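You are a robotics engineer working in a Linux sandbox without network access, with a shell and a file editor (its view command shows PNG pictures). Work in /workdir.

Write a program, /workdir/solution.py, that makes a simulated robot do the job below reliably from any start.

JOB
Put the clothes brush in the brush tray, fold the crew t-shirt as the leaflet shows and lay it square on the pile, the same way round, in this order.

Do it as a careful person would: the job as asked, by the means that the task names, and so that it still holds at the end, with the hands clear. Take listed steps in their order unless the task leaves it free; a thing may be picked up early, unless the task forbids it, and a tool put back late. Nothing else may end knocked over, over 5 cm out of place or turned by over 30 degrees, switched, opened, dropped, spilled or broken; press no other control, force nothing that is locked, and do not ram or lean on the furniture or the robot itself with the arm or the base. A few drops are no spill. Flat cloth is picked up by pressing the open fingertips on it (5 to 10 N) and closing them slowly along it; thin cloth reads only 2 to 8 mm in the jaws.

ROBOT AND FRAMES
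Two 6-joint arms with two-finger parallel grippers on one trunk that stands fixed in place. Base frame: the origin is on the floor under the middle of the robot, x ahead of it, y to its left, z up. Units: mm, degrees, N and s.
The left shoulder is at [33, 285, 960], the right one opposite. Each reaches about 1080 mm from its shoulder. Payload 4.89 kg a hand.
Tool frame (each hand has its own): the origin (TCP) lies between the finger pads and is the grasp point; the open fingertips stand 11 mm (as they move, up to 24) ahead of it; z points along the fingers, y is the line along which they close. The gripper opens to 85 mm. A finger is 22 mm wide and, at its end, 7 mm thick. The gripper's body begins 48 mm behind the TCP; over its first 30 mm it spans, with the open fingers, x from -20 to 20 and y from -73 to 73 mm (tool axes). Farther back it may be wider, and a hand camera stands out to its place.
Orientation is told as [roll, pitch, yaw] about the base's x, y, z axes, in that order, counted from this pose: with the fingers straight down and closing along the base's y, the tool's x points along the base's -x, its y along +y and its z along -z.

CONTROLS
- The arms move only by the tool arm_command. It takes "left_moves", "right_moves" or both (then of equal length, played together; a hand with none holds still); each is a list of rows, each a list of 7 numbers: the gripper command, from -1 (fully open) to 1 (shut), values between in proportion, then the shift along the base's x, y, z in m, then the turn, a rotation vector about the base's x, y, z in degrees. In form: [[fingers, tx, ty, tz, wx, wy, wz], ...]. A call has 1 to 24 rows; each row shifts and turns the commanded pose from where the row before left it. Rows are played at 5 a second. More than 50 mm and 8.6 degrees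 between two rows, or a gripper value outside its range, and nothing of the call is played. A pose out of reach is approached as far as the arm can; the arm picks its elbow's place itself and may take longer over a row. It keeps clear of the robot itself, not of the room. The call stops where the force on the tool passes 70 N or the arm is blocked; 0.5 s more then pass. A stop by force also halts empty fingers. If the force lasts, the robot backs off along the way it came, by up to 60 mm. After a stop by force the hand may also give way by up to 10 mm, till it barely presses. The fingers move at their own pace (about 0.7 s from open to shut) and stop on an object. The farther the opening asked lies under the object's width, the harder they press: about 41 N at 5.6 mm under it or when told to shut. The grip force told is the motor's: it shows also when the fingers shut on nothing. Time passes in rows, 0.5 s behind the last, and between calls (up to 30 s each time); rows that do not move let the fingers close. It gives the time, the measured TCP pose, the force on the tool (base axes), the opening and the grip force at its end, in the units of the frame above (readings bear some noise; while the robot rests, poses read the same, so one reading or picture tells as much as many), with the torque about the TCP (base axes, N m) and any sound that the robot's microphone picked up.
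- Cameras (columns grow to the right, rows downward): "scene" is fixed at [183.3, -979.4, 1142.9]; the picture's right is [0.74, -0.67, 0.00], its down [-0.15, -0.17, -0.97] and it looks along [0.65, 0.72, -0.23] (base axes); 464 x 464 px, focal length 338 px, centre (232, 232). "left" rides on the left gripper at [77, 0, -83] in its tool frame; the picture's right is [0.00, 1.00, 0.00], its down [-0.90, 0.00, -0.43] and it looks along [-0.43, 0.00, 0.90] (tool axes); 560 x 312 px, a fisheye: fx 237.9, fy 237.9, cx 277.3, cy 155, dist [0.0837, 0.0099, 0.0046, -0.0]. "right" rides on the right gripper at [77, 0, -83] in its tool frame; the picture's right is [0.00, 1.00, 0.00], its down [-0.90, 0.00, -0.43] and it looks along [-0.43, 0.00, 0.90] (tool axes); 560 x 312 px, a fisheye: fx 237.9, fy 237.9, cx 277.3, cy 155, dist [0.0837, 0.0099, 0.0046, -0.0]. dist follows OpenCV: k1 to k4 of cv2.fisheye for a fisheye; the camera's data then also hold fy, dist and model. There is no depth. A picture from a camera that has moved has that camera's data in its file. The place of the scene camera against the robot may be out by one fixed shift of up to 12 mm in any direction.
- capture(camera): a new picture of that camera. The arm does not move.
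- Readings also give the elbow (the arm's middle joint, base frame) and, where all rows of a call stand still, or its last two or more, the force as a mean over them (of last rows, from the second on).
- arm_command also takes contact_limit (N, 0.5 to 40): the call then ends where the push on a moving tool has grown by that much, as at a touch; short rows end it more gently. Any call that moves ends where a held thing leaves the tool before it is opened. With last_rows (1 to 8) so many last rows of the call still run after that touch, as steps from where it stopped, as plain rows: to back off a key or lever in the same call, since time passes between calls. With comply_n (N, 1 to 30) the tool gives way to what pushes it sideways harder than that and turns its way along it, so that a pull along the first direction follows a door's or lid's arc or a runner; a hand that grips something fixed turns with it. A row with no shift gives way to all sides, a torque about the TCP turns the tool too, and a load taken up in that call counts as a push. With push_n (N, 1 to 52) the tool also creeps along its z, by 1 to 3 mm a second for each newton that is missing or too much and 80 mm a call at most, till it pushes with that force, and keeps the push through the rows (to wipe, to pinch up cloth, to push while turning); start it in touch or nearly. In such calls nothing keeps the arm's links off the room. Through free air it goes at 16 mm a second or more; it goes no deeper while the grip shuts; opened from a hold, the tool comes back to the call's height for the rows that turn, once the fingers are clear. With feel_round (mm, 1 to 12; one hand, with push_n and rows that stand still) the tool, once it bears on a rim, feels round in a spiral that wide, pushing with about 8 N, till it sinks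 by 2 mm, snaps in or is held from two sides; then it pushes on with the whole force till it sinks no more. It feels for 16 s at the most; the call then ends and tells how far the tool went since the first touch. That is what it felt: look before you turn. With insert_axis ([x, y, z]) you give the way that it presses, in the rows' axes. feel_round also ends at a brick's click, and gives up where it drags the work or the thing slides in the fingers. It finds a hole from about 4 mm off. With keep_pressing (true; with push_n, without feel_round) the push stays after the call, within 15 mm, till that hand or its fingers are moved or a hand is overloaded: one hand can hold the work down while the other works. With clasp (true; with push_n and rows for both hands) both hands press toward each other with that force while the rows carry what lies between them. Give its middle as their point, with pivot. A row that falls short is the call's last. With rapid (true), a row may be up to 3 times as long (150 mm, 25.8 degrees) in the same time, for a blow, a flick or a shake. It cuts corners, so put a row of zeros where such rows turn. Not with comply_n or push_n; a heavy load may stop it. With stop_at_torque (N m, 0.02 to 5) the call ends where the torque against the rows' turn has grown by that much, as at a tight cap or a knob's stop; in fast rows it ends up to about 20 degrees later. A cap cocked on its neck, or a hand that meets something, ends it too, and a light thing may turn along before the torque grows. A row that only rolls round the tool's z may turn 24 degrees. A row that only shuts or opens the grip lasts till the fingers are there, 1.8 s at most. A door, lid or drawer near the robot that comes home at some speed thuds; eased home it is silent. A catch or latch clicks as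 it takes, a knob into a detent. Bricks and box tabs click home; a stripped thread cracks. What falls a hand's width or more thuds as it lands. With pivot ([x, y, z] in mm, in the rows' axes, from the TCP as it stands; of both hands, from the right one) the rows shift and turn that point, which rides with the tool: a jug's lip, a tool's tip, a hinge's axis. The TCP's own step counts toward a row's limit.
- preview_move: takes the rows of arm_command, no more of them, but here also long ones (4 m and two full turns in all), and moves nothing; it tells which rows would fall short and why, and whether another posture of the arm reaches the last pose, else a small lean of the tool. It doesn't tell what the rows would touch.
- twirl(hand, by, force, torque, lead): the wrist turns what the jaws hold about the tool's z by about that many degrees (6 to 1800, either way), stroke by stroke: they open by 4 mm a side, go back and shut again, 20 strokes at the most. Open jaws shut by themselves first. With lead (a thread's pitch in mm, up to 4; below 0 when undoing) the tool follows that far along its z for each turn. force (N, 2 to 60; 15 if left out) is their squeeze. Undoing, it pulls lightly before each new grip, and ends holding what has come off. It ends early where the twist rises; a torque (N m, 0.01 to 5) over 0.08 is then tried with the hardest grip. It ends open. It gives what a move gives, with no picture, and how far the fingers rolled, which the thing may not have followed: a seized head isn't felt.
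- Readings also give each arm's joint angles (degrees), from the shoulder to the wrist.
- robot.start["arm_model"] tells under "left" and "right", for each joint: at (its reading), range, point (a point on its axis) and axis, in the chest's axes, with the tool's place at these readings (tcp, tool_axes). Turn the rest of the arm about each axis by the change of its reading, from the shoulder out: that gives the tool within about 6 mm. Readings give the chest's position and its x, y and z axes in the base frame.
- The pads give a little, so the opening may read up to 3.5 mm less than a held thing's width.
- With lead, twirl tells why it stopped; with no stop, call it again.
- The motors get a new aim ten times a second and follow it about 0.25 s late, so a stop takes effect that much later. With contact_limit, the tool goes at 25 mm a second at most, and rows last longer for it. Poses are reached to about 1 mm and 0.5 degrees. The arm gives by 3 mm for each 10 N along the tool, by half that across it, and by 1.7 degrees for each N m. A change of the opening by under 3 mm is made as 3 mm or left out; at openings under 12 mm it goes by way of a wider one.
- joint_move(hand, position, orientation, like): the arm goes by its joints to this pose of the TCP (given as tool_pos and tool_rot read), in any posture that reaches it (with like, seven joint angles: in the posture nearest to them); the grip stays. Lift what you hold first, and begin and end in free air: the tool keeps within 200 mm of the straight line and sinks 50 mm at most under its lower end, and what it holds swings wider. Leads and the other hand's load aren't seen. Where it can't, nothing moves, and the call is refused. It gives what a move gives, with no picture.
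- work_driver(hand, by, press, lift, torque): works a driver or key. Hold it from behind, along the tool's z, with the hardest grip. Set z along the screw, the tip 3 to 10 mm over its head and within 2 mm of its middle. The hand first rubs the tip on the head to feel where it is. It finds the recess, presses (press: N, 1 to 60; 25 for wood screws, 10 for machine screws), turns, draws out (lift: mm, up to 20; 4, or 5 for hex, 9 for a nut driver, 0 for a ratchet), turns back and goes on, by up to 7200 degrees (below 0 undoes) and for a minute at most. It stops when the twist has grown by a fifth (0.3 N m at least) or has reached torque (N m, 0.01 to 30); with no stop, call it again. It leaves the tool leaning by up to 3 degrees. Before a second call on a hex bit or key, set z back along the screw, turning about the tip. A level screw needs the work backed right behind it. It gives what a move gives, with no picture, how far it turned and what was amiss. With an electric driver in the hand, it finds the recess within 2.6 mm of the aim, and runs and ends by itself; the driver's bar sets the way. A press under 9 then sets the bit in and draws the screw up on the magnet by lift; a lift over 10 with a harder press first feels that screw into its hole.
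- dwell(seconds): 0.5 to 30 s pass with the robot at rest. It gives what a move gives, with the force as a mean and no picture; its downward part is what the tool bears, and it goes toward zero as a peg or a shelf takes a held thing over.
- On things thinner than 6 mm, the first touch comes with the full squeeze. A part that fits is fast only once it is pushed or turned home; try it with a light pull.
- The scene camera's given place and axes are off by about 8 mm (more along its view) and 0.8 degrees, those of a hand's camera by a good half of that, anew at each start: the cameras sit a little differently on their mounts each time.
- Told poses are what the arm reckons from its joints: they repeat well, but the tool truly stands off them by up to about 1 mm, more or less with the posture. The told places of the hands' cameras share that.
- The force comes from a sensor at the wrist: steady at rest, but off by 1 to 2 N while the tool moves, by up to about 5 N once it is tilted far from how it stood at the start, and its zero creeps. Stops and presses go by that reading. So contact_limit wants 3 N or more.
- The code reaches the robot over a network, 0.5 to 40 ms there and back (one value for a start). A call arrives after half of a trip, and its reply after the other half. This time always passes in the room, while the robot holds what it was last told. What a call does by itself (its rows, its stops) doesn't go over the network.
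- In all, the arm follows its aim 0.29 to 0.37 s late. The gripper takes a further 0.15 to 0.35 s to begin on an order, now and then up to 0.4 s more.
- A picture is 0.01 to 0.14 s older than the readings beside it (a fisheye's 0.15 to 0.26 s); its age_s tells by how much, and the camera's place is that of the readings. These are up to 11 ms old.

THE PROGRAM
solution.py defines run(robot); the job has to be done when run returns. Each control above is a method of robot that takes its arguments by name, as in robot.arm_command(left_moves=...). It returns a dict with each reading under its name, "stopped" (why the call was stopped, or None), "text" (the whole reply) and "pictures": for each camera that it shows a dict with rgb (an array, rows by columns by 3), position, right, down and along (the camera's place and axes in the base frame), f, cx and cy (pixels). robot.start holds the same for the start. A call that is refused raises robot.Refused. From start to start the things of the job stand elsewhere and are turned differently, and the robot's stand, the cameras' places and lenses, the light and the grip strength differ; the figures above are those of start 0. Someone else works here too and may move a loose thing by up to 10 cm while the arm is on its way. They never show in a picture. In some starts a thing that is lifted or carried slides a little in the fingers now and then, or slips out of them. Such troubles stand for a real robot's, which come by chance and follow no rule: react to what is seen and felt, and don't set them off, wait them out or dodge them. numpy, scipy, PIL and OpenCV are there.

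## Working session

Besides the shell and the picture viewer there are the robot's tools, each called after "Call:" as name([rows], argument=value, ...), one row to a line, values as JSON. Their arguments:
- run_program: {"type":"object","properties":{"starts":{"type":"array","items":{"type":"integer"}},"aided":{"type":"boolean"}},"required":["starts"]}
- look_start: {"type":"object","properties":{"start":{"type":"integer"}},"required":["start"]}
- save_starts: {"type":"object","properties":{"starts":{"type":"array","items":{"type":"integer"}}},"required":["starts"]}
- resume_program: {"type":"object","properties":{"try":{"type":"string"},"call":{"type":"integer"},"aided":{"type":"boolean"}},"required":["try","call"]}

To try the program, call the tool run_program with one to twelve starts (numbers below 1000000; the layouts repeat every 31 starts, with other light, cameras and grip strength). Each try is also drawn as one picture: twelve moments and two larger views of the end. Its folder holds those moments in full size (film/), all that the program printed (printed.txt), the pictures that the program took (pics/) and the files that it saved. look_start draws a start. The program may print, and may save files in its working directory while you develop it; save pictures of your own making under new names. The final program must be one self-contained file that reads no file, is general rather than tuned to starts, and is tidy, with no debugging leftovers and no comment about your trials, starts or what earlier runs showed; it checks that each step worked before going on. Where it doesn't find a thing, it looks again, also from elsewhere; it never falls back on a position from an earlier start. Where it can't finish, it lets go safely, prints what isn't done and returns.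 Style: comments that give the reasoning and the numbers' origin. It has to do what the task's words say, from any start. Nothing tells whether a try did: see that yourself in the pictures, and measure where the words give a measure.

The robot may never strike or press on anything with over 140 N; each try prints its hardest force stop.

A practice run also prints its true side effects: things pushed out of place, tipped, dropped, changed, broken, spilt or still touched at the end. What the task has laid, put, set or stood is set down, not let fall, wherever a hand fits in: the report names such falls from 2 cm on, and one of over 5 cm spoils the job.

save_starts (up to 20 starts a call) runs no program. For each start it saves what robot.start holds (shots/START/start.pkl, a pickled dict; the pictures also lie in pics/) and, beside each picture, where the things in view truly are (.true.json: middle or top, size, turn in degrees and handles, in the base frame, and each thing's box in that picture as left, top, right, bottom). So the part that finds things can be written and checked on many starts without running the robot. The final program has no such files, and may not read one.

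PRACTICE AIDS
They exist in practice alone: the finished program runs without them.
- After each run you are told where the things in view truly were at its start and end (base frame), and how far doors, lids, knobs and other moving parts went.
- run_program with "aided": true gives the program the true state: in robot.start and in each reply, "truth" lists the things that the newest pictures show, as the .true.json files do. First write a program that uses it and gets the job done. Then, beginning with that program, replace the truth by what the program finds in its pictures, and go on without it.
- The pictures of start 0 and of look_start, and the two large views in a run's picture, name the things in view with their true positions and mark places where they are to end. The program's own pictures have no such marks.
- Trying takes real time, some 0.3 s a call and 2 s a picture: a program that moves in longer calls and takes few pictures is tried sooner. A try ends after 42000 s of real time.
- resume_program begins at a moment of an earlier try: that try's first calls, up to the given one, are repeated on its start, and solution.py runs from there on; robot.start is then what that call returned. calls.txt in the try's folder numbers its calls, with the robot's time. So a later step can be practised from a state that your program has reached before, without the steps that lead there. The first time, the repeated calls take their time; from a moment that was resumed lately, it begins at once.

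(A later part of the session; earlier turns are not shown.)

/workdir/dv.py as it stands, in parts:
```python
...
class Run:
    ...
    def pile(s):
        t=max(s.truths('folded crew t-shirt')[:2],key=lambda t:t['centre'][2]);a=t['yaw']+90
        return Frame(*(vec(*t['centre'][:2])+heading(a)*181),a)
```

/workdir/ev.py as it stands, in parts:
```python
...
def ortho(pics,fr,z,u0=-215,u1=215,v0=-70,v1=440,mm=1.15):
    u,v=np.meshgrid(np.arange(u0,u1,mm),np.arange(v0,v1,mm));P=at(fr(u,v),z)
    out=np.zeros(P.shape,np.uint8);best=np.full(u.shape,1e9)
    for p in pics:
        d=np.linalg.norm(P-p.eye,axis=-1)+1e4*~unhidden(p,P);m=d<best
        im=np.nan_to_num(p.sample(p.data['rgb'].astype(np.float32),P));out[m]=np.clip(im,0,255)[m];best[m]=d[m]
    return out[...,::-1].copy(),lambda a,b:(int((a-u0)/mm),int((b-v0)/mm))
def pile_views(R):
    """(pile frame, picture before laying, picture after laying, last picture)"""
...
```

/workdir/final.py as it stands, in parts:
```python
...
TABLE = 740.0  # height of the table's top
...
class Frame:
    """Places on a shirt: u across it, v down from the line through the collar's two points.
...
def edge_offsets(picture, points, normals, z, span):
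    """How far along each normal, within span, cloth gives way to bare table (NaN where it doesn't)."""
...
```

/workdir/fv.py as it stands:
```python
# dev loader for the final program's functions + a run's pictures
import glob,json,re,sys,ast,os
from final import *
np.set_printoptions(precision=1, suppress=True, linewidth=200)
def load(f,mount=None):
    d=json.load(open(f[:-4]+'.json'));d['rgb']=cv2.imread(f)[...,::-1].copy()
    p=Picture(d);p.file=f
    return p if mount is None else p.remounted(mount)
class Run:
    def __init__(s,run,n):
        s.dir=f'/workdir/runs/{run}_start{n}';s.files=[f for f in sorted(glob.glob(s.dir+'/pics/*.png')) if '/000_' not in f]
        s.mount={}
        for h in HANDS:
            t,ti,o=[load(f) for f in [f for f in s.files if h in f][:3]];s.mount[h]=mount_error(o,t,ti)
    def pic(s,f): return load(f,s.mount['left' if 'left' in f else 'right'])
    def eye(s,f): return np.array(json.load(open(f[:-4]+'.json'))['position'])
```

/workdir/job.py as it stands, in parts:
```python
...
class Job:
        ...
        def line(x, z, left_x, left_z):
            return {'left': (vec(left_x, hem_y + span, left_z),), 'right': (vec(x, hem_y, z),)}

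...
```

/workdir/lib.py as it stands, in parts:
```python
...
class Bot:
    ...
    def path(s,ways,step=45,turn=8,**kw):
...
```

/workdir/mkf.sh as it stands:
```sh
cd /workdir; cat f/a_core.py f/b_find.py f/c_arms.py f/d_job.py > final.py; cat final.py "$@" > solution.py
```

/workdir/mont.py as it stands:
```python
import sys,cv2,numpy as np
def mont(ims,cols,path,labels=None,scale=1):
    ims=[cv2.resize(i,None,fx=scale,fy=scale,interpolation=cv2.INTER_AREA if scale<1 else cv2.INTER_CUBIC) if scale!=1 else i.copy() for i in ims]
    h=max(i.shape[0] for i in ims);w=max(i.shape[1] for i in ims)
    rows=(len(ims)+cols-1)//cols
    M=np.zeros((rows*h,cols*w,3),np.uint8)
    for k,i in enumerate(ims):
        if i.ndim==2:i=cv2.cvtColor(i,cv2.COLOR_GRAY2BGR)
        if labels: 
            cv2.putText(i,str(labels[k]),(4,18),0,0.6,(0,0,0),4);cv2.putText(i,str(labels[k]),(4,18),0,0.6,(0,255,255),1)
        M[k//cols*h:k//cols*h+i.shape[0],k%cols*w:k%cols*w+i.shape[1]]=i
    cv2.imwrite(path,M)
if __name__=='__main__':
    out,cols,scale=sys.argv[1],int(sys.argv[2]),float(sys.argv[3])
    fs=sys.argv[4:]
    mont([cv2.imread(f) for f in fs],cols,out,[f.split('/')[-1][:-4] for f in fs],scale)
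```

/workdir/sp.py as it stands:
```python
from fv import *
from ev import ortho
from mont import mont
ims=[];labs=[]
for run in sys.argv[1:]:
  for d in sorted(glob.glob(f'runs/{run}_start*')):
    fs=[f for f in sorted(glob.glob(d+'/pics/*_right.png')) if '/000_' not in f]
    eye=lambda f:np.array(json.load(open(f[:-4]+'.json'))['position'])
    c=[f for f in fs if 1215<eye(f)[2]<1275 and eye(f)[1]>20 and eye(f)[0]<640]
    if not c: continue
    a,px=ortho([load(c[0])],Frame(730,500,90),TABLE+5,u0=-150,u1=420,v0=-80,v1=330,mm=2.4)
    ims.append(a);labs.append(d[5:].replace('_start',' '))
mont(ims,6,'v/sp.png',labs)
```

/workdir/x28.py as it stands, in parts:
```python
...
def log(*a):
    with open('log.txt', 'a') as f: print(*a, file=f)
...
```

Call:
run_program(starts=[2232,2267,2295,2331,2358,2400,2433,2456,2507,2534,2552,2582], aided=true)

```text
start 2232: the program ran to its end; ended at 369 s after 265 calls; force stops 0; side effects: none; picture: runs/028_start2232/film.png
truly, at the start (base frame, mm): clothes brush middle [821.0, -484.0, 796.0], turned -78.0 degrees; crew tray top [726.0, 347.0, 744.0], turned 8.0 degrees; orange crew t-shirt middle [845.0, 15.0, 749.0], its own corners (two of the hem, then the upper outer ends) [[927.0, -86.0, 775.0], [772.0, 81.0, 765.0], [892.0, -300.0, 741.0], [832.0, 367.0, 741.0]], the middle of its top edge [1032.0, 58.0, 742.0], 50% lying open; brush tray middle [726.0, 347.0, 751.0], turned 8.0 degrees
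truly, at the end (base frame, mm): clothes brush middle [729.0, 344.0, 760.0], turned -172.0 degrees; crew tray top [723.0, 351.0, 744.0], turned 8.0 degrees; orange crew t-shirt middle [792.0, -499.0, 794.0], its own corners (two of the hem, then the upper outer ends) [[885.0, -413.0, 785.0], [919.0, -578.0, 786.0], [865.0, -445.0, 792.0], [884.0, -541.0, 808.0]], the middle of its top edge [981.0, -492.0, 781.0], 28% lying open; folded crew t-shirt middle [834.0, -498.0, 769.0], turned -88.0 degrees; brush tray middle [723.0, 351.0, 751.0], turned 8.0 degrees
Folded: 279 mm wide at the collar, 286 at the crease, 349 long.
Laid: 5 mm across, 0 mm along and -0.5 degrees off the pile.
Done.

start 2267: the program ran to its end; ended at 368 s after 264 calls; force stops 0; side effects: none; picture: runs/028_start2267/film.png
truly, at the start (base frame, mm): clothes brush middle [848.0, -448.0, 796.0], turned -90.0 degrees; crew tray top [707.0, 310.0, 744.0], turned 8.0 degrees; orange crew t-shirt middle [845.0, 65.0, 749.0], its own corners (two of the hem, then the upper outer ends) [[927.0, -36.0, 775.0], [772.0, 131.0, 765.0], [892.0, -250.0, 741.0], [832.0, 417.0, 741.0]], the middle of its top edge [1032.0, 108.0, 742.0], 50% lying open; brush tray middle [707.0, 310.0, 751.0], turned 8.0 degrees; folded crew t-shirt middle [857.0, -462.0, 769.0], turned -101.0 degrees; folded crew t-shirt middle [861.0, -458.0, 749.0], turned -103.0 degrees
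truly, at the end (base frame, mm): clothes brush middle [715.0, 296.0, 760.0], turned -174.0 degrees; crew tray top [705.0, 312.0, 744.0], turned 8.0 degrees; orange crew t-shirt middle [828.0, -455.0, 793.0], its own corners (two of the hem, then the upper outer ends) [[935.0, -400.0, 784.0], [954.0, -574.0, 784.0], [918.0, -453.0, 789.0], [908.0, -508.0, 811.0]], the middle of its top edge [1014.0, -471.0, 781.0], 29% lying open
Folded: 290 mm wide at the collar, 295 at the crease, 345 long.
Laid: -13 mm across, -2 mm along and 4.5 degrees off the pile.
Not done: the shirt does not lie square on the pile.

start 2295: the program ran to its end; ended at 374 s after 266 calls; force stops 0; side effects: none; picture: runs/028_start2295/film.png
truly, at the start (base frame, mm): clothes brush middle [839.0, -383.0, 796.0], turned -85.0 degrees; crew tray top [698.0, 391.0, 744.0], turned -21.0 degrees; orange crew t-shirt middle [845.0, 115.0, 749.0], its own corners (two of the hem, then the upper outer ends) [[927.0, 14.0, 775.0], [772.0, 181.0, 765.0], [892.0, -199.0, 741.0], [832.0, 468.0, 741.0]], the middle of its top edge [1032.0, 159.0, 742.0], 50% lying open; brush tray middle [698.0, 391.0, 751.0], turned -21.0 degrees
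truly, at the end (base frame, mm): clothes brush middle [690.0, 383.0, 760.0], turned 160.0 degrees; crew tray top [697.0, 397.0, 744.0], turned -20.0 degrees; orange crew t-shirt middle [820.0, -395.0, 795.0], its own corners (two of the hem, then the upper outer ends) [[937.0, -318.0, 784.0], [920.0, -491.0, 785.0], [899.0, -408.0, 789.0], [908.0, -430.0, 792.0]], the middle of its top edge [1013.0, -408.0, 781.0], 29% lying open; brush tray middle [697.0, 397.0, 751.0], turned -20.0 degrees
Folded: 290 mm wide at the collar, 292 at the crease, 350 long.
Laid: -3 mm across, -10 mm along and -0.5 degrees off the pile.
Done.

start 2331: the program ran to its end; ended at 370 s after 262 calls; force stops 0; side effects: none; picture: runs/028_start2331/film.png
truly, at the start (base frame, mm): clothes brush middle [890.0, -364.0, 796.0], turned -67.0 degrees; crew tray top [753.0, 386.0, 744.0], turned -7.0 degrees; orange crew t-shirt middle [895.0, 165.0, 749.0], its own corners (two of the hem, then the upper outer ends) [[977.0, 64.0, 775.0], [822.0, 231.0, 765.0], [942.0, -150.0, 741.0], [882.0, 517.0, 741.0]], the middle of its top edge [1082.0, 208.0, 742.0], 50% lying open; brush tray middle [753.0, 386.0, 751.0], turned -7.0 degrees; folded crew t-shirt middle [904.0, -374.0, 769.0], turned -77.0 degrees; folded crew t-shirt middle [905.0, -364.0, 749.0], turned -80.0 degrees
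truly, at the end (base frame, mm): clothes brush middle [740.0, 379.0, 760.0], turned 173.0 degrees; crew tray top [743.0, 392.0, 744.0], turned -7.0 degrees; orange crew t-shirt middle [875.0, -383.0, 794.0], its own corners (two of the hem, then the upper outer ends) [[961.0, -288.0, 797.0], [1024.0, -442.0, 796.0], [978.0, -376.0, 796.0], [965.0, -346.0, 798.0]], the middle of its top edge [1057.0, -332.0, 781.0], 30% lying open; brush tray middle [743.0, 392.0, 751.0], turned -7.0 degrees
Folded: 295 mm wide at the collar, 284 at the crease, 357 long.
Laid: -4 mm across, -2 mm along and 1.0 degrees off the pile.
Done.

start 2358: the program ran to its end; ended at 353 s after 253 calls; force stops 0; side effects: none; picture: runs/028_start2358/film.png
truly, at the start (base frame, mm): clothes brush middle [843.0, -310.0, 796.0], turned -86.0 degrees; crew tray top [677.0, 456.0, 744.0], turned -1.0 degrees; orange crew t-shirt middle [845.0, 215.0, 749.0], its own corners (two of the hem, then the upper outer ends) [[927.0, 114.0, 775.0], [772.0, 281.0, 765.0], [892.0, -100.0, 741.0], [833.0, 567.0, 741.0]], the middle of its top edge [1032.0, 258.0, 742.0], 50% lying open; brush tray middle [677.0, 456.0, 751.0], turned -1.0 degrees
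truly, at the end (base frame, mm): clothes brush middle [675.0, 445.0, 760.0], turned -179.0 degrees; crew tray top [673.0, 458.0, 744.0], turned -1.0 degrees; orange crew t-shirt middle [828.0, -328.0, 793.0], its own corners (two of the hem, then the upper outer ends) [[949.0, -274.0, 802.0], [963.0, -440.0, 783.0], [896.0, -322.0, 787.0], [918.0, -368.0, 793.0]], the middle of its top edge [1015.0, -339.0, 781.0], 29% lying open; brush tray middle [673.0, 458.0, 751.0], turned -1.0 degrees; tile leaflet middle [650.0, -932.0, 873.0], turned 0.0 degrees
Folded: 286 mm wide at the collar, 286 at the crease, 355 long.
Laid: -5 mm across, -7 mm along and -2.0 degrees off the pile.
Done.

start 2400: the program ran to its end; ended at 362 s after 252 calls; force stops 0; side effects: none; picture: runs/028_start2400/film.png
truly, at the start (base frame, mm): clothes brush middle [910.0, -349.0, 796.0], turned -76.0 degrees; crew tray top [736.0, 390.0, 744.0], turned -1.0 degrees; orange crew t-shirt middle [895.0, 165.0, 749.0], its own corners (two of the hem, then the upper outer ends) [[977.0, 64.0, 775.0], [822.0, 231.0, 765.0], [942.0, -150.0, 741.0], [882.0, 517.0, 741.0]], the middle of its top edge [1082.0, 208.0, 742.0], 50% lying open; brush tray middle [736.0, 390.0, 751.0], turned -1.0 degrees; folded crew t-shirt middle [922.0, -361.0, 769.0], turned -87.0 degrees; folded crew t-shirt middle [926.0, -354.0, 749.0], turned -90.0 degrees
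truly, at the end (base frame, mm): clothes brush middle [737.0, 385.0, 760.0], turned 179.0 degrees; crew tray top [734.0, 395.0, 744.0], turned -1.0 degrees; orange crew t-shirt middle [898.0, -366.0, 792.0], its own corners (two of the hem, then the upper outer ends) [[1021.0, -283.0, 783.0], [1057.0, -447.0, 784.0], [964.0, -330.0, 794.0], [992.0, -358.0, 796.0]], the middle of its top edge [1080.0, -350.0, 781.0], 30% lying open; brush tray middle [734.0, 395.0, 751.0], turned -1.0 degrees
Folded: 283 mm wide at the collar, 290 at the crease, 355 long.
Laid: -15 mm across, -2 mm along and 0.5 degrees off the pile.
Done.

start 2433: the program ran to its end; ended at 347 s after 253 calls; force stops 0; side effects: none; picture: runs/028_start2433/film.png
truly, at the start (base frame, mm): clothes brush middle [850.0, -349.0, 796.0], turned -70.0 degrees; crew tray top [696.0, 421.0, 744.0], turned 18.0 degrees; orange crew t-shirt middle [845.0, 165.0, 749.0], its own corners (two of the hem, then the upper outer ends) [[927.0, 64.0, 775.0], [772.0, 231.0, 765.0], [892.0, -150.0, 741.0], [832.0, 517.0, 741.0]], the middle of its top edge [1032.0, 208.0, 742.0], 50% lying open; brush tray middle [696.0, 421.0, 751.0], turned 18.0 degrees
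truly, at the end (base frame, mm): clothes brush middle [694.0, 416.0, 760.0], turned -161.0 degrees; crew tray top [688.0, 424.0, 744.0], turned 19.0 degrees; orange crew t-shirt middle [836.0, -361.0, 795.0], its own corners (two of the hem, then the upper outer ends) [[925.0, -261.0, 782.0], [964.0, -417.0, 787.0], [904.0, -353.0, 786.0], [919.0, -356.0, 790.0]], the middle of its top edge [1023.0, -312.0, 781.0], 30% lying open; brush tray middle [688.0, 424.0, 751.0], turned 19.0 degrees
Folded: 290 mm wide at the collar, 289 at the crease, 348 long.
Laid: -8 mm across, -11 mm along and 2.0 degrees off the pile.
Done.

start 2456: the program ran to its end; ended at 355 s after 260 calls; force stops 0; side effects: none; picture: runs/028_start2456/film.png
truly, at the start (base frame, mm): clothes brush middle [830.0, -501.0, 796.0], turned -73.0 degrees; crew tray top [720.0, 348.0, 744.0], turned 1.0 degrees; orange crew t-shirt middle [845.0, 15.0, 749.0], its own corners (two of the hem, then the upper outer ends) [[927.0, -86.0, 775.0], [772.0, 81.0, 765.0], [892.0, -300.0, 741.0], [832.0, 367.0, 741.0]], the middle of its top edge [1032.0, 58.0, 742.0], 50% lying open; brush tray middle [720.0, 348.0, 751.0], turned 1.0 degrees
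truly, at the end (base frame, mm): clothes brush middle [719.0, 346.0, 760.0], turned -178.0 degrees; crew tray top [717.0, 354.0, 744.0], turned 1.0 degrees; orange crew t-shirt middle [821.0, -517.0, 794.0], its own corners (two of the hem, then the upper outer ends) [[928.0, -412.0, 784.0], [958.0, -592.0, 784.0], [882.0, -477.0, 784.0], [923.0, -533.0, 803.0]], the middle of its top edge [1006.0, -487.0, 781.0], 29% lying open; brush tray middle [717.0, 354.0, 751.0], turned 1.0 degrees
Folded: 294 mm wide at the collar, 292 at the crease, 358 long.
Laid: 5 mm across, -4 mm along and -1.5 degrees off the pile.
Done.

start 2507: the program ran to its end; ended at 375 s after 270 calls; force stops 0; side effects: none; picture: runs/028_start2507/film.png
truly, at the start (base frame, mm): clothes brush middle [882.0, -360.0, 796.0], turned -85.0 degrees; crew tray top [720.0, 358.0, 744.0], turned 3.0 degrees; orange crew t-shirt middle [895.0, 165.0, 749.0], its own corners (two of the hem, then the upper outer ends) [[977.0, 64.0, 775.0], [822.0, 231.0, 765.0], [942.0, -150.0, 741.0], [882.0, 517.0, 741.0]], the middle of its top edge [1082.0, 208.0, 742.0], 50% lying open; brush tray middle [720.0, 358.0, 751.0], turned 3.0 degrees; folded crew t-shirt middle [892.0, -374.0, 769.0], turned -95.0 degrees; folded crew t-shirt middle [897.0, -376.0, 749.0], turned -98.0 degrees
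truly, at the end (base frame, mm): clothes brush middle [732.0, 357.0, 760.0], turned -173.0 degrees; crew tray top [718.0, 363.0, 744.0], turned 4.0 degrees; orange crew t-shirt middle [874.0, -381.0, 793.0], its own corners (two of the hem, then the upper outer ends) [[975.0, -320.0, 785.0], [971.0, -459.0, 793.0], [957.0, -411.0, 786.0], [960.0, -400.0, 792.0]], the middle of its top edge [1074.0, -404.0, 781.0], 31% lying open; brush tray middle [718.0, 363.0, 751.0], turned 4.0 degrees
Folded: 314 mm wide at the collar, 288 at the crease, 338 long.
Laid: 22 mm across, -30 mm along and 0.0 degrees off the pile.
Not done: the shirt does not lie square on the pile.

start 2534: the program ran to its end; ended at 374 s after 271 calls; force stops 0; side effects: none; picture: runs/028_start2534/film.png
truly, at the start (base frame, mm): clothes brush middle [876.0, -315.0, 796.0], turned -75.0 degrees; crew tray top [746.0, 529.0, 744.0], turned -17.0 degrees; orange crew t-shirt middle [895.0, 215.0, 749.0], its own corners (two of the hem, then the upper outer ends) [[977.0, 114.0, 775.0], [822.0, 281.0, 765.0], [942.0, -100.0, 741.0], [883.0, 567.0, 741.0]], the middle of its top edge [1082.0, 258.0, 742.0], 50% lying open; brush tray middle [746.0, 529.0, 751.0], turned -17.0 degrees
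truly, at the end (base frame, mm): clothes brush middle [743.0, 518.0, 760.0], turned 163.0 degrees; crew tray top [746.0, 529.0, 744.0], turned -16.0 degrees; orange crew t-shirt middle [856.0, -328.0, 792.0], its own corners (two of the hem, then the upper outer ends) [[947.0, -232.0, 781.0], [988.0, -382.0, 782.0], [945.0, -328.0, 785.0], [937.0, -337.0, 807.0]], the middle of its top edge [1045.0, -300.0, 781.0], 31% lying open; brush tray middle [746.0, 529.0, 751.0], turned -16.0 degrees; tile leaflet middle [700.0, -932.0, 873.0], turned 0.0 degrees
Folded: 301 mm wide at the collar, 284 at the crease, 362 long.
Laid: -2 mm across, -4 mm along and 4.5 degrees off the pile.
Done.

start 2552: the program ran to its end; ended at 458 s after 313 calls; force stops 0; side effects: none; picture: runs/028_start2552/film.png
truly, at the start (base frame, mm): clothes brush middle [876.0, -370.0, 796.0], turned -83.0 degrees; crew tray top [755.0, 383.0, 744.0], turned -20.0 degrees; orange crew t-shirt middle [895.0, 115.0, 749.0], its own corners (two of the hem, then the upper outer ends) [[977.0, 14.0, 775.0], [822.0, 181.0, 765.0], [942.0, -199.0, 741.0], [882.0, 468.0, 741.0]], the middle of its top edge [1082.0, 159.0, 742.0], 50% lying open; brush tray middle [755.0, 383.0, 751.0], turned -20.0 degrees
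truly, at the end (base frame, mm): clothes brush middle [750.0, 372.0, 760.0], turned 160.0 degrees; crew tray top [756.0, 384.0, 744.0], turned -20.0 degrees; orange crew t-shirt middle [875.0, -386.0, 794.0], its own corners (two of the hem, then the upper outer ends) [[980.0, -326.0, 788.0], [971.0, -481.0, 793.0], [964.0, -396.0, 785.0], [984.0, -381.0, 787.0]], the middle of its top edge [1076.0, -385.0, 781.0], 31% lying open; brush tray middle [756.0, 384.0, 751.0], turned -20.0 degrees
Folded: 298 mm wide at the collar, 285 at the crease, 335 long.
Laid: 19 mm across, -26 mm along and 0.0 degrees off the pile.
Not done: the shirt does not lie square on the pile.

start 2582: the program ran to its end; ended at 200 s after 140 calls; force stops 0; side effects: none; picture: runs/028_start2582/film.png
truly, at the start (base frame, mm): clothes brush middle [833.0, -436.0, 796.0], turned -76.0 degrees; crew tray top [684.0, 375.0, 744.0], turned 11.0 degrees; orange crew t-shirt middle [845.0, 65.0, 749.0], its own corners (two of the hem, then the upper outer ends) [[927.0, -36.0, 775.0], [772.0, 131.0, 765.0], [892.0, -250.0, 741.0], [832.0, 417.0, 741.0]], the middle of its top edge [1032.0, 108.0, 742.0], 50% lying open; brush tray middle [684.0, 375.0, 751.0], turned 11.0 degrees; folded crew t-shirt middle [844.0, -448.0, 769.0], turned -87.0 degrees; folded crew t-shirt middle [848.0, -441.0, 749.0], turned -90.0 degrees
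truly, at the end (base frame, mm): clothes brush middle [721.0, 647.0, 760.0], turned -92.0 degrees; orange crew t-shirt middle [732.0, 155.0, 750.0], its own corners (two of the hem, then the upper outer ends) [[744.0, -131.0, 766.0], [697.0, -194.0, 743.0], [592.0, 310.0, 613.0], [751.0, 370.0, 789.0]], the middle of its top edge [768.0, 350.0, 742.0], 34% lying open; brush tray middle [713.0, 648.0, 751.0], turned 90.0 degrees
Stopped: forced.
Not done: spread it face down; fold its far side in; slide its near side onto the table; fold its near side in; slide it back; fold its hem up; bring the pile near; lay the shirt on the pile; put the pile back; put the tray back.
```

```bash
cd /workdir; sh mkf.sh; python sp.py 028; python - <<'EOF'
from fv import *
from mont import mont
import re
for K,s in enumerate([2232, 2267, 2295, 2331, 2358, 2400, 2433, 2456, 2507, 2534, 2552, 2582]):
    d=f'runs/028_start{s}';L=open(d+'/log.txt').read().split('\n')
    print(s,[l for l in L if l.startswith('cycle')][1:3],[l for l in L if 'forced' in l])
print(open('runs/028_start2232/log.txt').read()[:3800])
EOF
```

```text
2232 ['cycle 1 old 40', 'cycle 2 new 40'] ['forced re-pinch left 7.3', 'forced re-pinch right 7.3']
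2267 ['cycle 1 old 40', 'cycle 2 new 40'] ['forced re-pinch left 7.6']
2295 ['cycle 1 old 10', 'cycle 2 new 10'] ['forced re-pinch right 6.0']
2331 ['cycle 1 old 10', 'cycle 2 new 10'] ['forced half slide']
2358 ['cycle 1 old 40', 'cycle 2 new 40'] []
2400 ['cycle 1 old 40', 'cycle 2 new 40'] []
2433 ['cycle 1 old 10', 'cycle 2 new 10'] []
2456 ['cycle 1 old 10', 'cycle 2 new 10'] []
2507 ['cycle 1 old 40', 'cycle 2 new 40'] []
2534 ['cycle 1 old 40', 'cycle 2 new 40'] []
2552 ['cycle 1 old 10', 'cycle 2 new 10'] []
2582 ['cycle 1 old 10', 'cycle 2 new 10'] []
pinched 98.4 [3.6, 2.8]
cycle 0 new 90
shot hung 104.6 [ 452.  335. 1314.] [3.6, 2.8]
shot lowered 107.3 [462. 465. 911.] [3.6, 2.8]
shot touch 110.2 [619. 355. 898.] [3.6, 2.8]
shot landed 112.0 [776. 335. 782.] [3.9, 2.8]
shot halfway 113.8 [934. 335. 771.] [3.9, 2.8]
cycle 1 old 40
shot hung 121.0 [ 452.  335. 1314.] [3.6, 2.8]
shot lowered 123.7 [552. 335. 911.] [3.6, 2.8]
shot touch 125.8 [614. 335. 876.] [3.6, 2.8]
shot landed 127.7 [776. 335. 782.] [3.9, 2.8]
shot halfway 129.5 [934. 335. 771.] [3.6, 2.8]
cycle 2 new 40
shot hung 134.9 [ 452.  335. 1314.] [3.6, 2.8]
shot lowered 138.5 [462. 465. 911.] [3.6, 2.8]
shot touch 141.3 [619. 355. 898.] [3.6, 2.8]
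shot landed 143.2 [776. 335. 782.] [3.6, 2.8]
shot halfway 145.9 [934. 335. 771.] [3.6, 2.8]
cycle 3 new 90
shot hung 151.4 [ 452.  335. 1314.] [3.6, 2.8]
shot lowered 154.1 [462. 465. 911.] [3.6, 2.8]
shot touch 156.2 [619. 355. 898.] [3.6, 2.8]
shot landed 158.1 [776. 335. 782.] [3.6, 2.8]
shot halfway 159.9 [934. 335. 771.] [3.6, 2.8]
shot drawn 161.7 [1092.  335.  760.] [3.6, 2.8]
spread Unfolded(x=np.float64(736.538312995652), y=np.float64(466.1749138001401), angle=np.float64(92.21922361904473), far_top=np.float64(249.6555778813041), far_end=np.float64(246.64979283763145), length=np.float64(678.6544591845155))
pinched 177.0 [3.6, 3.6]
measured 187.5 [ 729.  464.   92.  135.  156. -239.  680.    8.    0.]
measured 201.0 [1015.  506.   78.  130.  145. -239.  691.    9.    3.]
pinched 211.9 [5.3, 3.1]
measured 221.4 [1005.  500.   78.  133.  144. -143. -132.  686.  690.]
measured 233.0 [ 765.  524.   89.  134.  146. -140. -132.  688.  689.]
pinched 245.6 [3.9, 3.1]
measured 264.4 [ 774.  504.   87.  136.  148. -143. -138.  349.  348.]
forced re-pinch left 7.3
forced re-pinch right 7.3
pinched 305.6 [7.3, 7.6]
pile Frame(x=np.float64(974.5137054944876), y=np.float64(-45.946116921275845), angle=np.float64(6.56936941235547))
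truth {'name': 'clothes brush', 'centre': [722.0, 598.0, 760.0], 'size': [42.0, 130.0, 33.0], 'yaw': -93.0, 'tilt': 0, 'foot_top_z': [744.0, 777.0]}
truth {'name': 'crew tray', 'top': [715.0, 598.0, 744.0], 'size': [89.0, 174.0], 'yaw': 90.0}
truth {'name': 'orange crew t-shirt', 'centre': [753.0, -69.0, 794.0], 'corners': [[614.0, -214.0, 798.0], [946.0, -190.0, 780.0], [881.0, 75.0, 800.0], [583.0, 43.0, 796.0]], 'top_z': 822.0, 'own_corners': [[839.0, 24.0, 786.0], [886.0, -137.0, 786.0], [822.0, -8.0, 792.0], [849.0, -103.0, 808.0]], 'lies_open': 0.28, 'neck': [942.0, -46.0, 781.0]}
truth {'name': 'folded crew t-shirt', 'centre': [795.0, -64.0, 769.0], 'size': [286.0, 372.0, 20.0], 'yaw': -84.0, 'tilt': 0, 'foot_top_z': [760.0, 779.0]}
truth {'name': 'folded crew t-shirt', 'centre': [797.0, -55.0, 749.0], 'size': [286.0, 372.0, 20.0], 'yaw': -85.0, 'tilt': 0, 'foot_top_z': [736.0, 762.0]}
truth {'name': 'brush tray', 'centre': [715.0, 598.0, 751.0], 'size': [95.0, 180.0, 22.0], 'yaw': 90.0, 'tilt': 0, 'foot_top_z': [740.0, 762.0]}
```

View /workdir/v/sp.png

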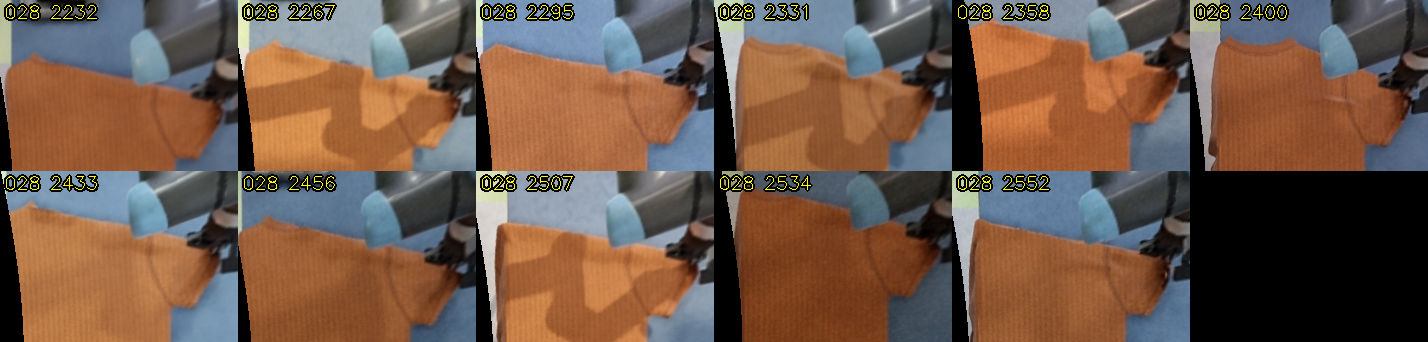

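```bash
cd /workdir; cat > cy.py <<'EOF'
from fv import *
from mont import mont
def shots(run,s):
    d=f'runs/{run}_start{s}';fs=[f for f in sorted(glob.glob(d+'/pics/*_left.png')) if '/000_' not in f]
    eye=lambda f:np.array(json.load(open(f[:-4]+'.json'))['position'])
    k=next(i for i,f in enumerate(fs) if eye(f)[2]>1380)
    names=[l.split()[1] for l in open(d+'/log.txt') if l.startswith('shot')]
    return list(zip(names,fs[k:]))
if __name__=='__main__':
    run,what=sys.argv[1:3];ims=[];labs=[]
    for s in sys.argv[3:]:
        sh=[f for n,f in shots(run,s) if n in what.split(',')]
        for i,f in enumerate(sh):
            ims.append(cv2.resize(cv2.imread(f),None,fx=float(os.environ.get('FX',.6)),fy=float(os.environ.get('FX',.6)),interpolation=cv2.INTER_AREA));labs.append(f'{s} {i}')
    mont(ims,int(os.environ.get('NC',5)),'v/a.png',labs)
EOF
python cy.py 028 hung,lowered,touch,landed,halfway 2232
```

```text
(no output)
```

View /workdir/v/a.png

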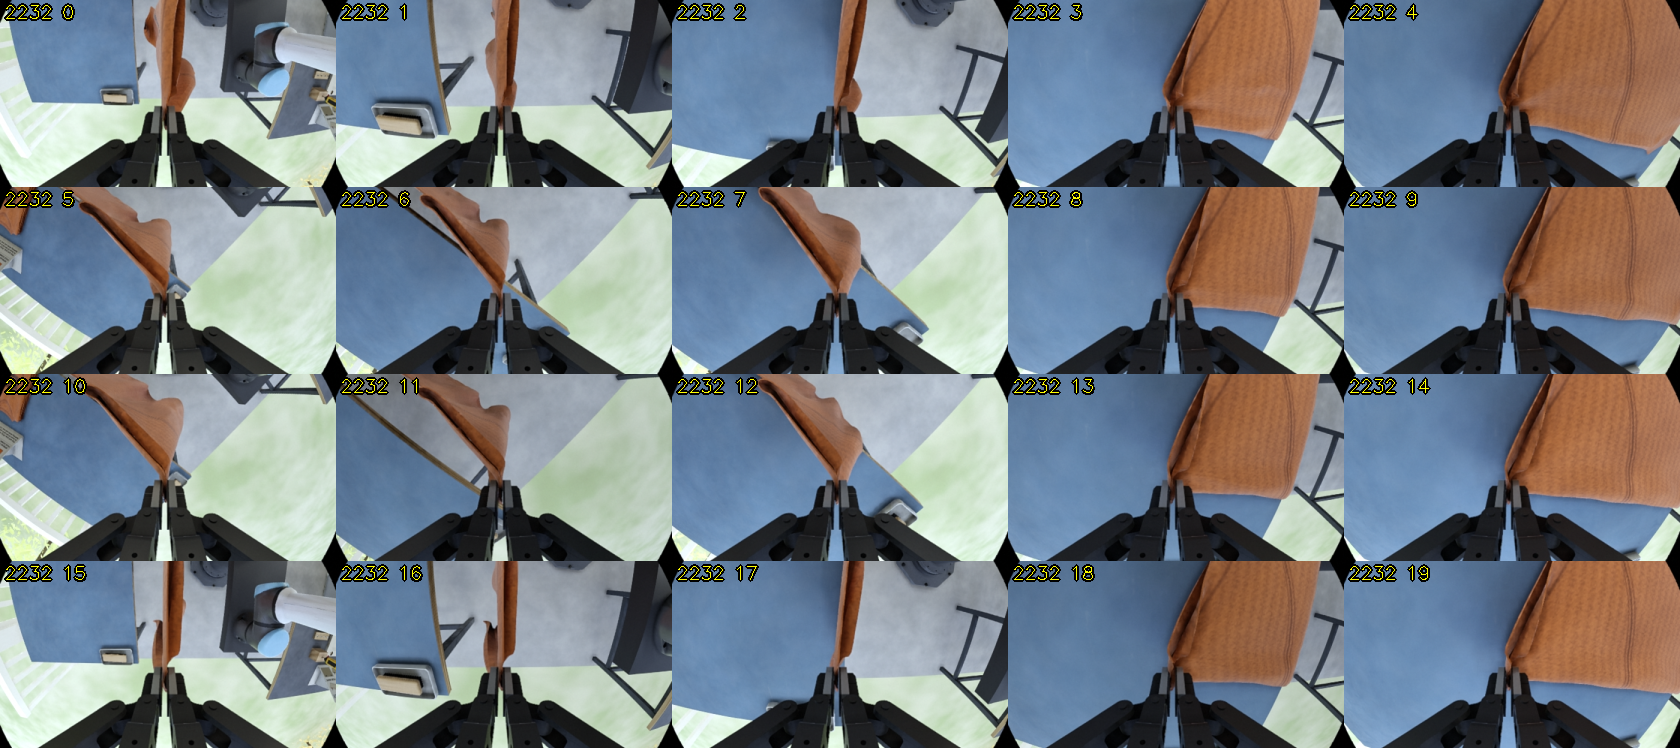

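```bash
cd /workdir; cat > cy2.py <<'EOF'
from cy import *
from ev import ortho
run=sys.argv[1];ims=[];labs=[]
for s in sys.argv[2:]:
    sh=[f for n,f in shots(run,s) if n=='halfway'];row=[]
    for f in sh:
        P=load(f);fr=Frame(P.eye[0]-322+20,P.eye[1]+77+153,90)
        im,px=ortho([P],fr,TABLE+6,u0=60,u1=340,v0=-20,v1=200,mm=2)
        pts=[(78,0),(92,15),(145,37),(207,62),(365,148)]
        for a,b in zip(pts,pts[1:]):cv2.line(im,px(*a),px(*b),(0,255,0),1)
        row.append(im)
    row+=[row[0]*0]*(4-len(row))
    ims.append(np.hstack(row));labs.append(s)
mont(ims,3,'v/a.png',labs)
EOF
python cy2.py 028 2232 2267 2295 2331 2358 2400 2433 2456 2507 2534 2552 2582; cp v/a.png v/b.png; python - <<'EOF'
from cy import *
ims=[];labs=[]
for s in [2232, 2267, 2295, 2331, 2358, 2400, 2433, 2456, 2507, 2534, 2552, 2582]:
    sh=shots('028',s)[:3]
    ims.append(np.hstack([cv2.imread(f)[:215,190:380] for n,f in sh]));labs.append(str(s))
mont(ims,3,'v/a.png',labs)
EOF
```

```text
(no output)
```

View /workdir/v/b.png

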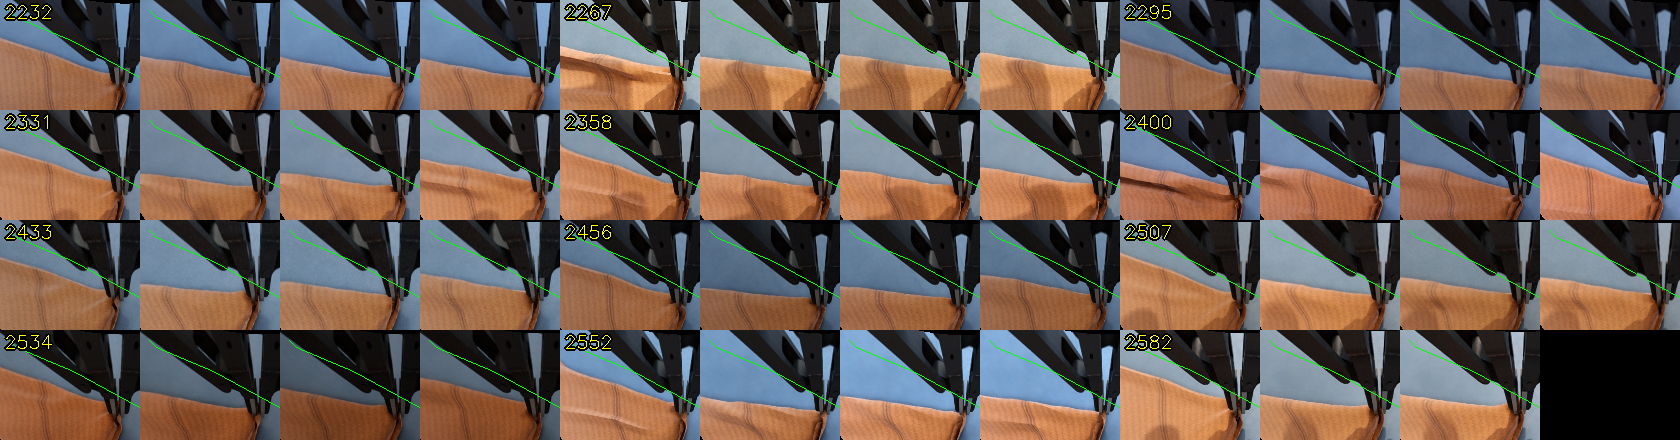

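View /workdir/v/a.png

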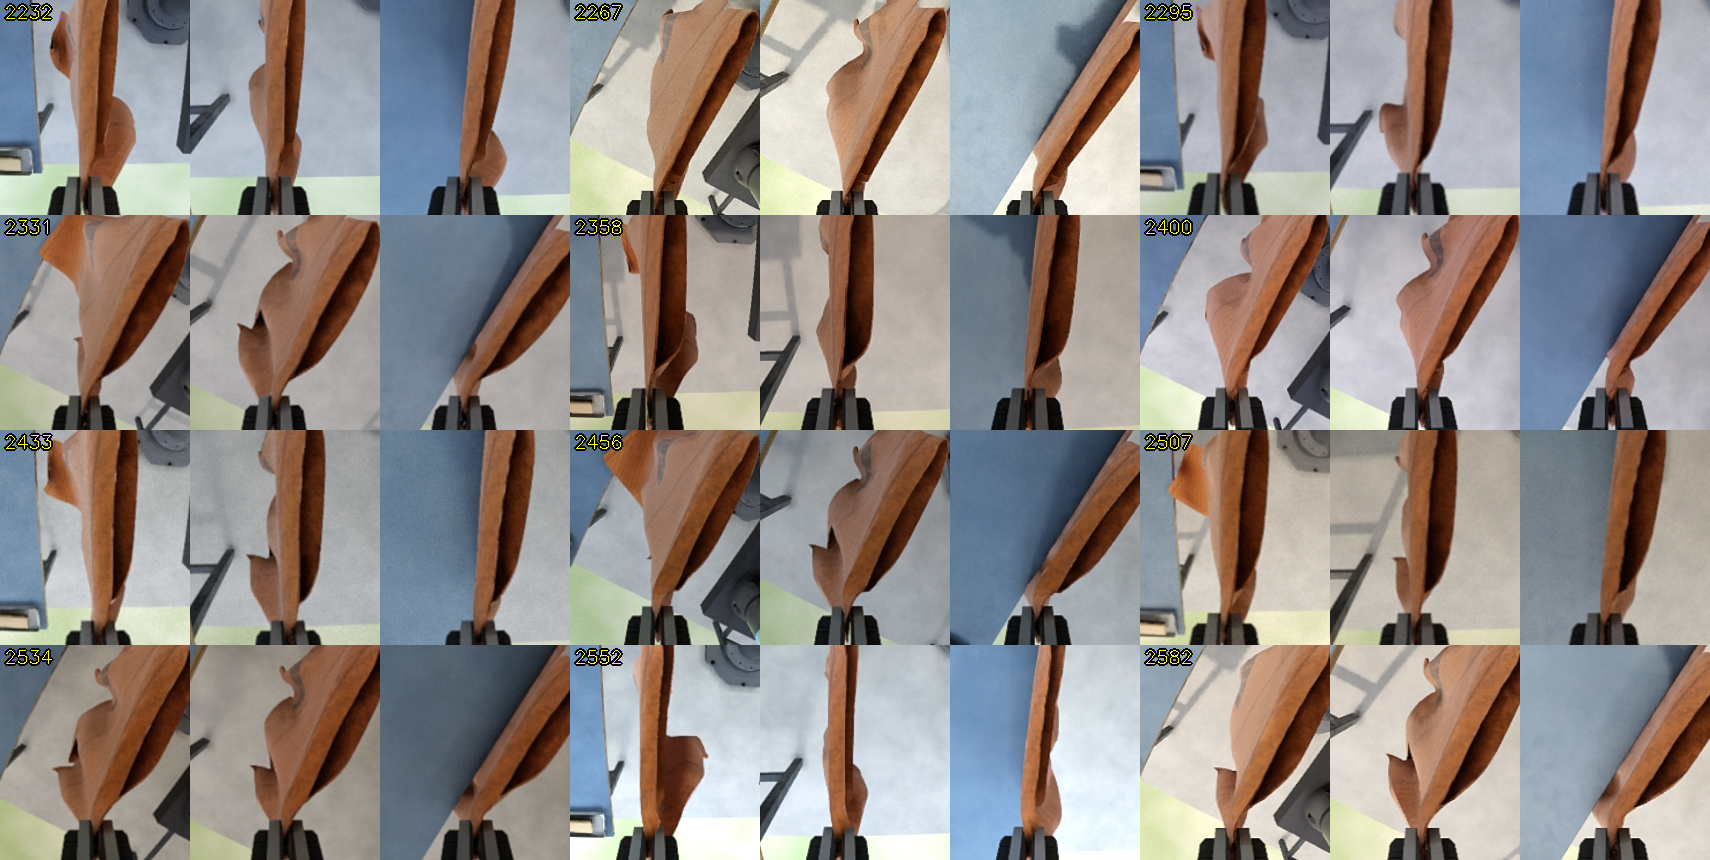

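```bash
cd /workdir; python - <<'EOF'
from cy import *
ims=[];labs=[]
S=[2232, 2267, 2295, 2331, 2358, 2400, 2433, 2456, 2507, 2534, 2552]
for s in S:
    sh=shots('028',s)[15:18]
    ims.append(np.hstack([cv2.imread(f)[:215,190:380] for n,f in sh]));labs.append(str(s))
mont(ims,3,'v/a.png',labs)
for s in S:
    sc=sorted(glob.glob(f'runs/028_start{s}/pics/*_scene.png'));print(s,np.round(json.load(open(sc[1][:-4]+'.json'))['position']),len(sc))
EOF
```

```text
2232 [  643. -1120.  1295.] 13
2267 [ 144.  637. 1265.] 13
2295 [-407. 1333. 1209.] 13
2331 [  156. -1237.  1132.] 13
2358 [ -14.  611. 1346.] 13
2400 [ 398. -855. 1231.] 13
2433 [ 244. -734. 1304.] 13
2456 [ -35.  588. 1268.] 13
2507 [ 280. -961. 1132.] 13
2534 [  498. -1193.  1489.] 13
2552 [ 274.  910. 1080.] 13
```

View /workdir/v/a.png

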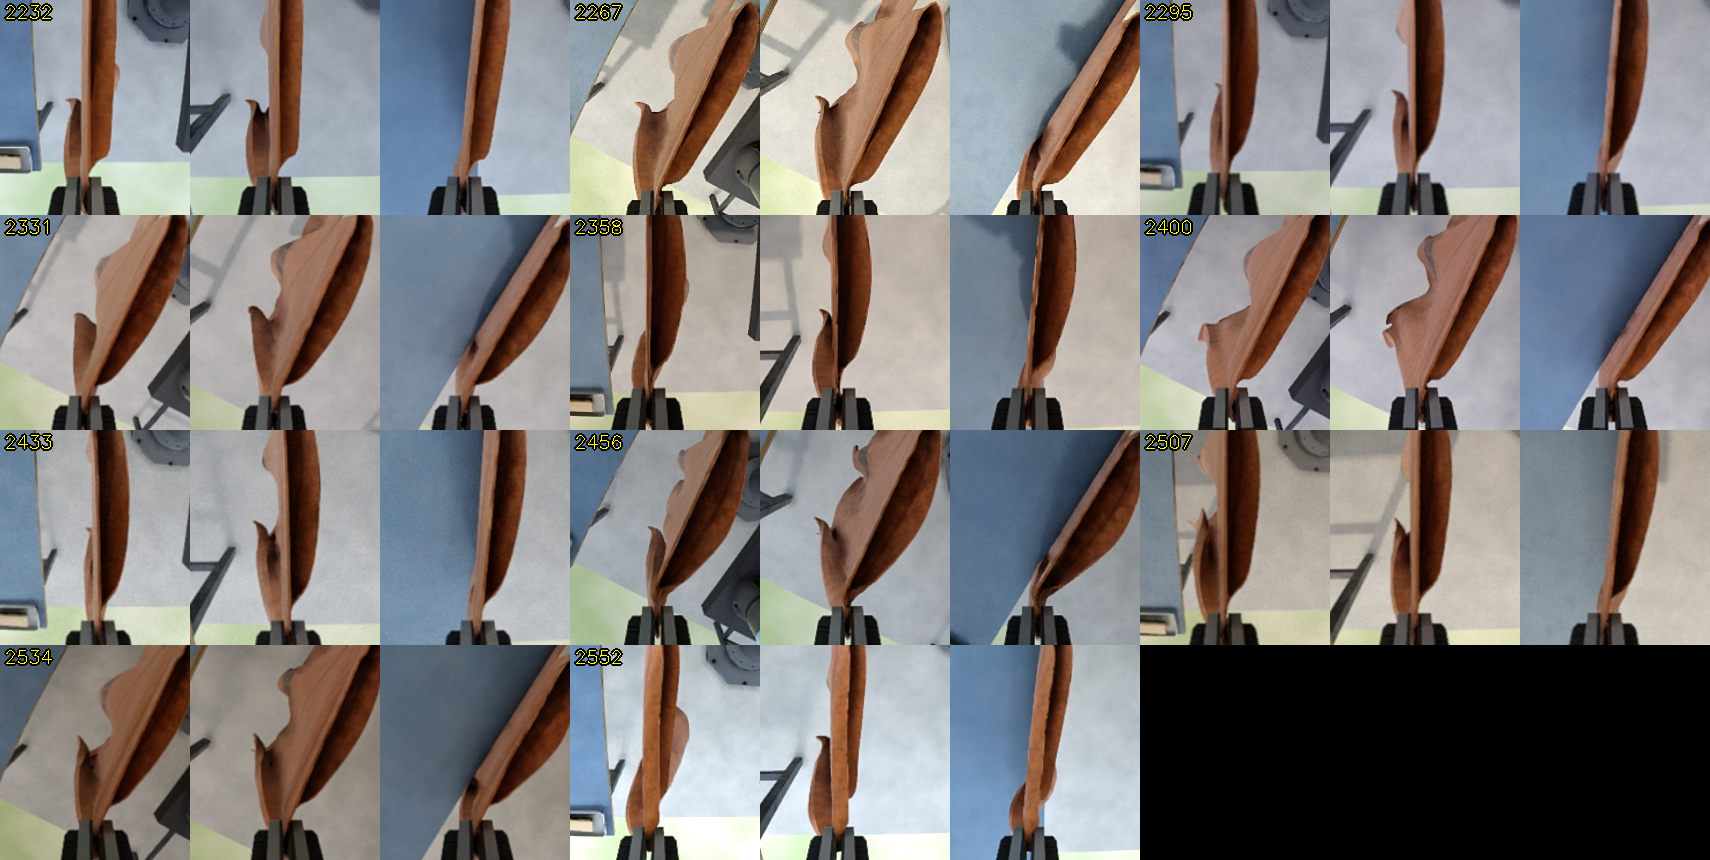

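```bash
cd /workdir; cat > ev2.py <<'EOF'
# ev2.py RUN out starts : laid shirts at z=795, with the pile's sides dotted
from ev import *
run,out=sys.argv[1:3];ims=[];labs=[]
for s in sys.argv[3:]:
    R=Run(run,s);pile,b,a,l=pile_views(R);P=R.pic(a);z=795
    im,px=ortho([P],pile,z,u0=-200,u1=200,v0=-40,v1=400,mm=float(os.environ.get('MM',1.1)))
    im=np.uint8(np.clip(im*(190/np.percentile(im[...,2],90)),0,255))
    for u in (-143,143):
        for v in range(-5,368,12): cv2.line(im,px(u,v),px(u,v+2),(0,255,0),1)
    for v in (-5,367):
        for u in range(-143,143,12): cv2.line(im,px(u,v),px(u+2,v),(0,255,0),1)
    vs=np.arange(50,330,10.);n=len(vs)
    L=-143-edge_offsets(P,pile(-143+0*vs,vs),np.tile(-pile.across,(n,1)),z,50);Rr=143+edge_offsets(P,pile(143+0*vs,vs),np.tile(pile.across,(n,1)),z,50)
    top=''
    if os.path.exists(R.dir+'/log.txt'):
        m=re.findall(r"'top_z': ([\d.]+)",open(R.dir+'/log.txt').read());top=m[-1] if m else ''
    print(s,'left %.0f right %.0f widest %.0f'%(np.nanmin(L),np.nanmax(Rr),np.nanmax(Rr-L)),'L',L[::5].round(),'R',Rr[::5].round(),top)
    ims.append(im);labs.append(s)
mont(ims,4,out,labs)
EOF
python ev2.py 028 v/a.png 2232 2267 2295 2331 2358 2400 2433 2456 2507 2534 2552; for s in 2331 2400 2534 2552; do echo $s; grep -E "measured|forced" runs/028_start$s/log.txt; done
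```

```text
2232 left -148 right 148 widest 296 L [-131. -139. -148. -140. -137. -137.] R [140. 146. 148. 142. 140. 137.] 822.0
2267 left -157 right 143 widest 299 L [-129. -155. -156. -153. -149. -147.] R [130. 139. 142. 139. 141. 142.] 819.0
2295 left -148 right 148 widest 295 L [-129.   nan -148. -147. -145. -147.] R [139. 143. 146. 141. 139. 140.] 825.0
2331 left -152 right 154 widest 305 L [-130. -149. -150. -148. -146. -144.] R [147. 154. 152. 146. 141. 140.] 816.0
2358 left -150 right 154 widest 303 L [-130. -147. -146. -146. -145. -144.] R [152. 153. 151. 146. 142. 139.] 819.0
2400 left -157 right 149 widest 306 L [-151. -156. -153. -147. -143. -142.] R [138. 149. 147. 148. 145. 143.] 817.0
2433 left -160 right 141 widest 301 L [-128. -159. -158. -155. -152. -152.] R [135. 140. 141. 138. 138. 138.] 822.0
2456 left -146 right 151 widest 296 L [-129. -143. -144. -144. -142. -143.] R [143. 150. 147. 145. 143. 143.] 827.0
2507 left -155 right 159 widest 314 L [  nan -154. -151. -150. -148. -147.] R [155. 158. 152. 147. 145. 141.] 818.0
2534 left -167 right 146 widest 313 L [-137. -163. -167. -161. -155. -152.] R [139. 145. 144. 141. 140. 140.] 816.0
2552 left -152 right 156 widest 307 L [-141. -149. -146. -143. -143. -143.] R [152. 155. 155. 150. 149. 149.] 819.0
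2331
measured 191.4 [ 756.  508.   88.  116.  161. -239.  671.    8.    0.]
measured 206.8 [1042.  543.   79.  119.  159. -224.  682.   11.   10.]
measured 225.6 [1036.  538.   78.  129.  157. -159. -114.  678.  686.]
forced half slide
measured 236.0 [ 929.  571.   83.  140.  157. -151. -115.  681.  687.]
measured 246.1 [ 827.  605.   86.  142.  158. -150. -115.  683.  686.]
measured 275.6 [ 833.  487.   81.  143.  151. -151. -133.  356.  357.]
2400
measured 193.1 [ 728.  504.   90.  142.  161. -239.  680.    8.    0.]
measured 206.4 [1035.  532.   81.  146.  151. -221.  685.    9.    4.]
measured 225.1 [1021.  530.   80.  147.  150. -129. -131.  677.  691.]
measured 237.2 [ 803.  607.   90.  147.  152. -128. -134.  682.  693.]
measured 266.8 [ 813.  471.   90.  152.  156. -131. -134.  360.  351.]
2534
measured 189.4 [ 737.  539.   92.  111.  139. -239.  674.    8.    0.]
measured 202.8 [1010.  587.   81.  119.  156. -248.  690.   11.   -4.]
measured 218.0 [ 1.069e+03  5.710e+02  7.600e+01  1.210e+02  1.610e+02 -2.440e+02
measured 236.6 [1070.  563.   75.  126.  160. -150. -124.  685.  690.]
measured 249.1 [ 830.  603.   87.  139.  159. -156. -120.  686.  689.]
measured 278.4 [ 836.  483.   81.  145.  148. -157. -137.  358.  366.]
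2552
measured 272.6 [ 761.  504.   89.  113.  151. -239.  681.    8.    0.]
measured 286.2 [1024.  531.   81.  111.  141. -237.  686.   11.    0.]
measured 304.4 [1030.  524.   80.  116.  137. -167. -142.  680.  689.]
measured 316.1 [ 847.  602.   87.  121.  137. -175. -140.  681.  690.]
measured 349.8 [ 851.  440.   83.  124.  126. -174. -160.  332.  339.]
```

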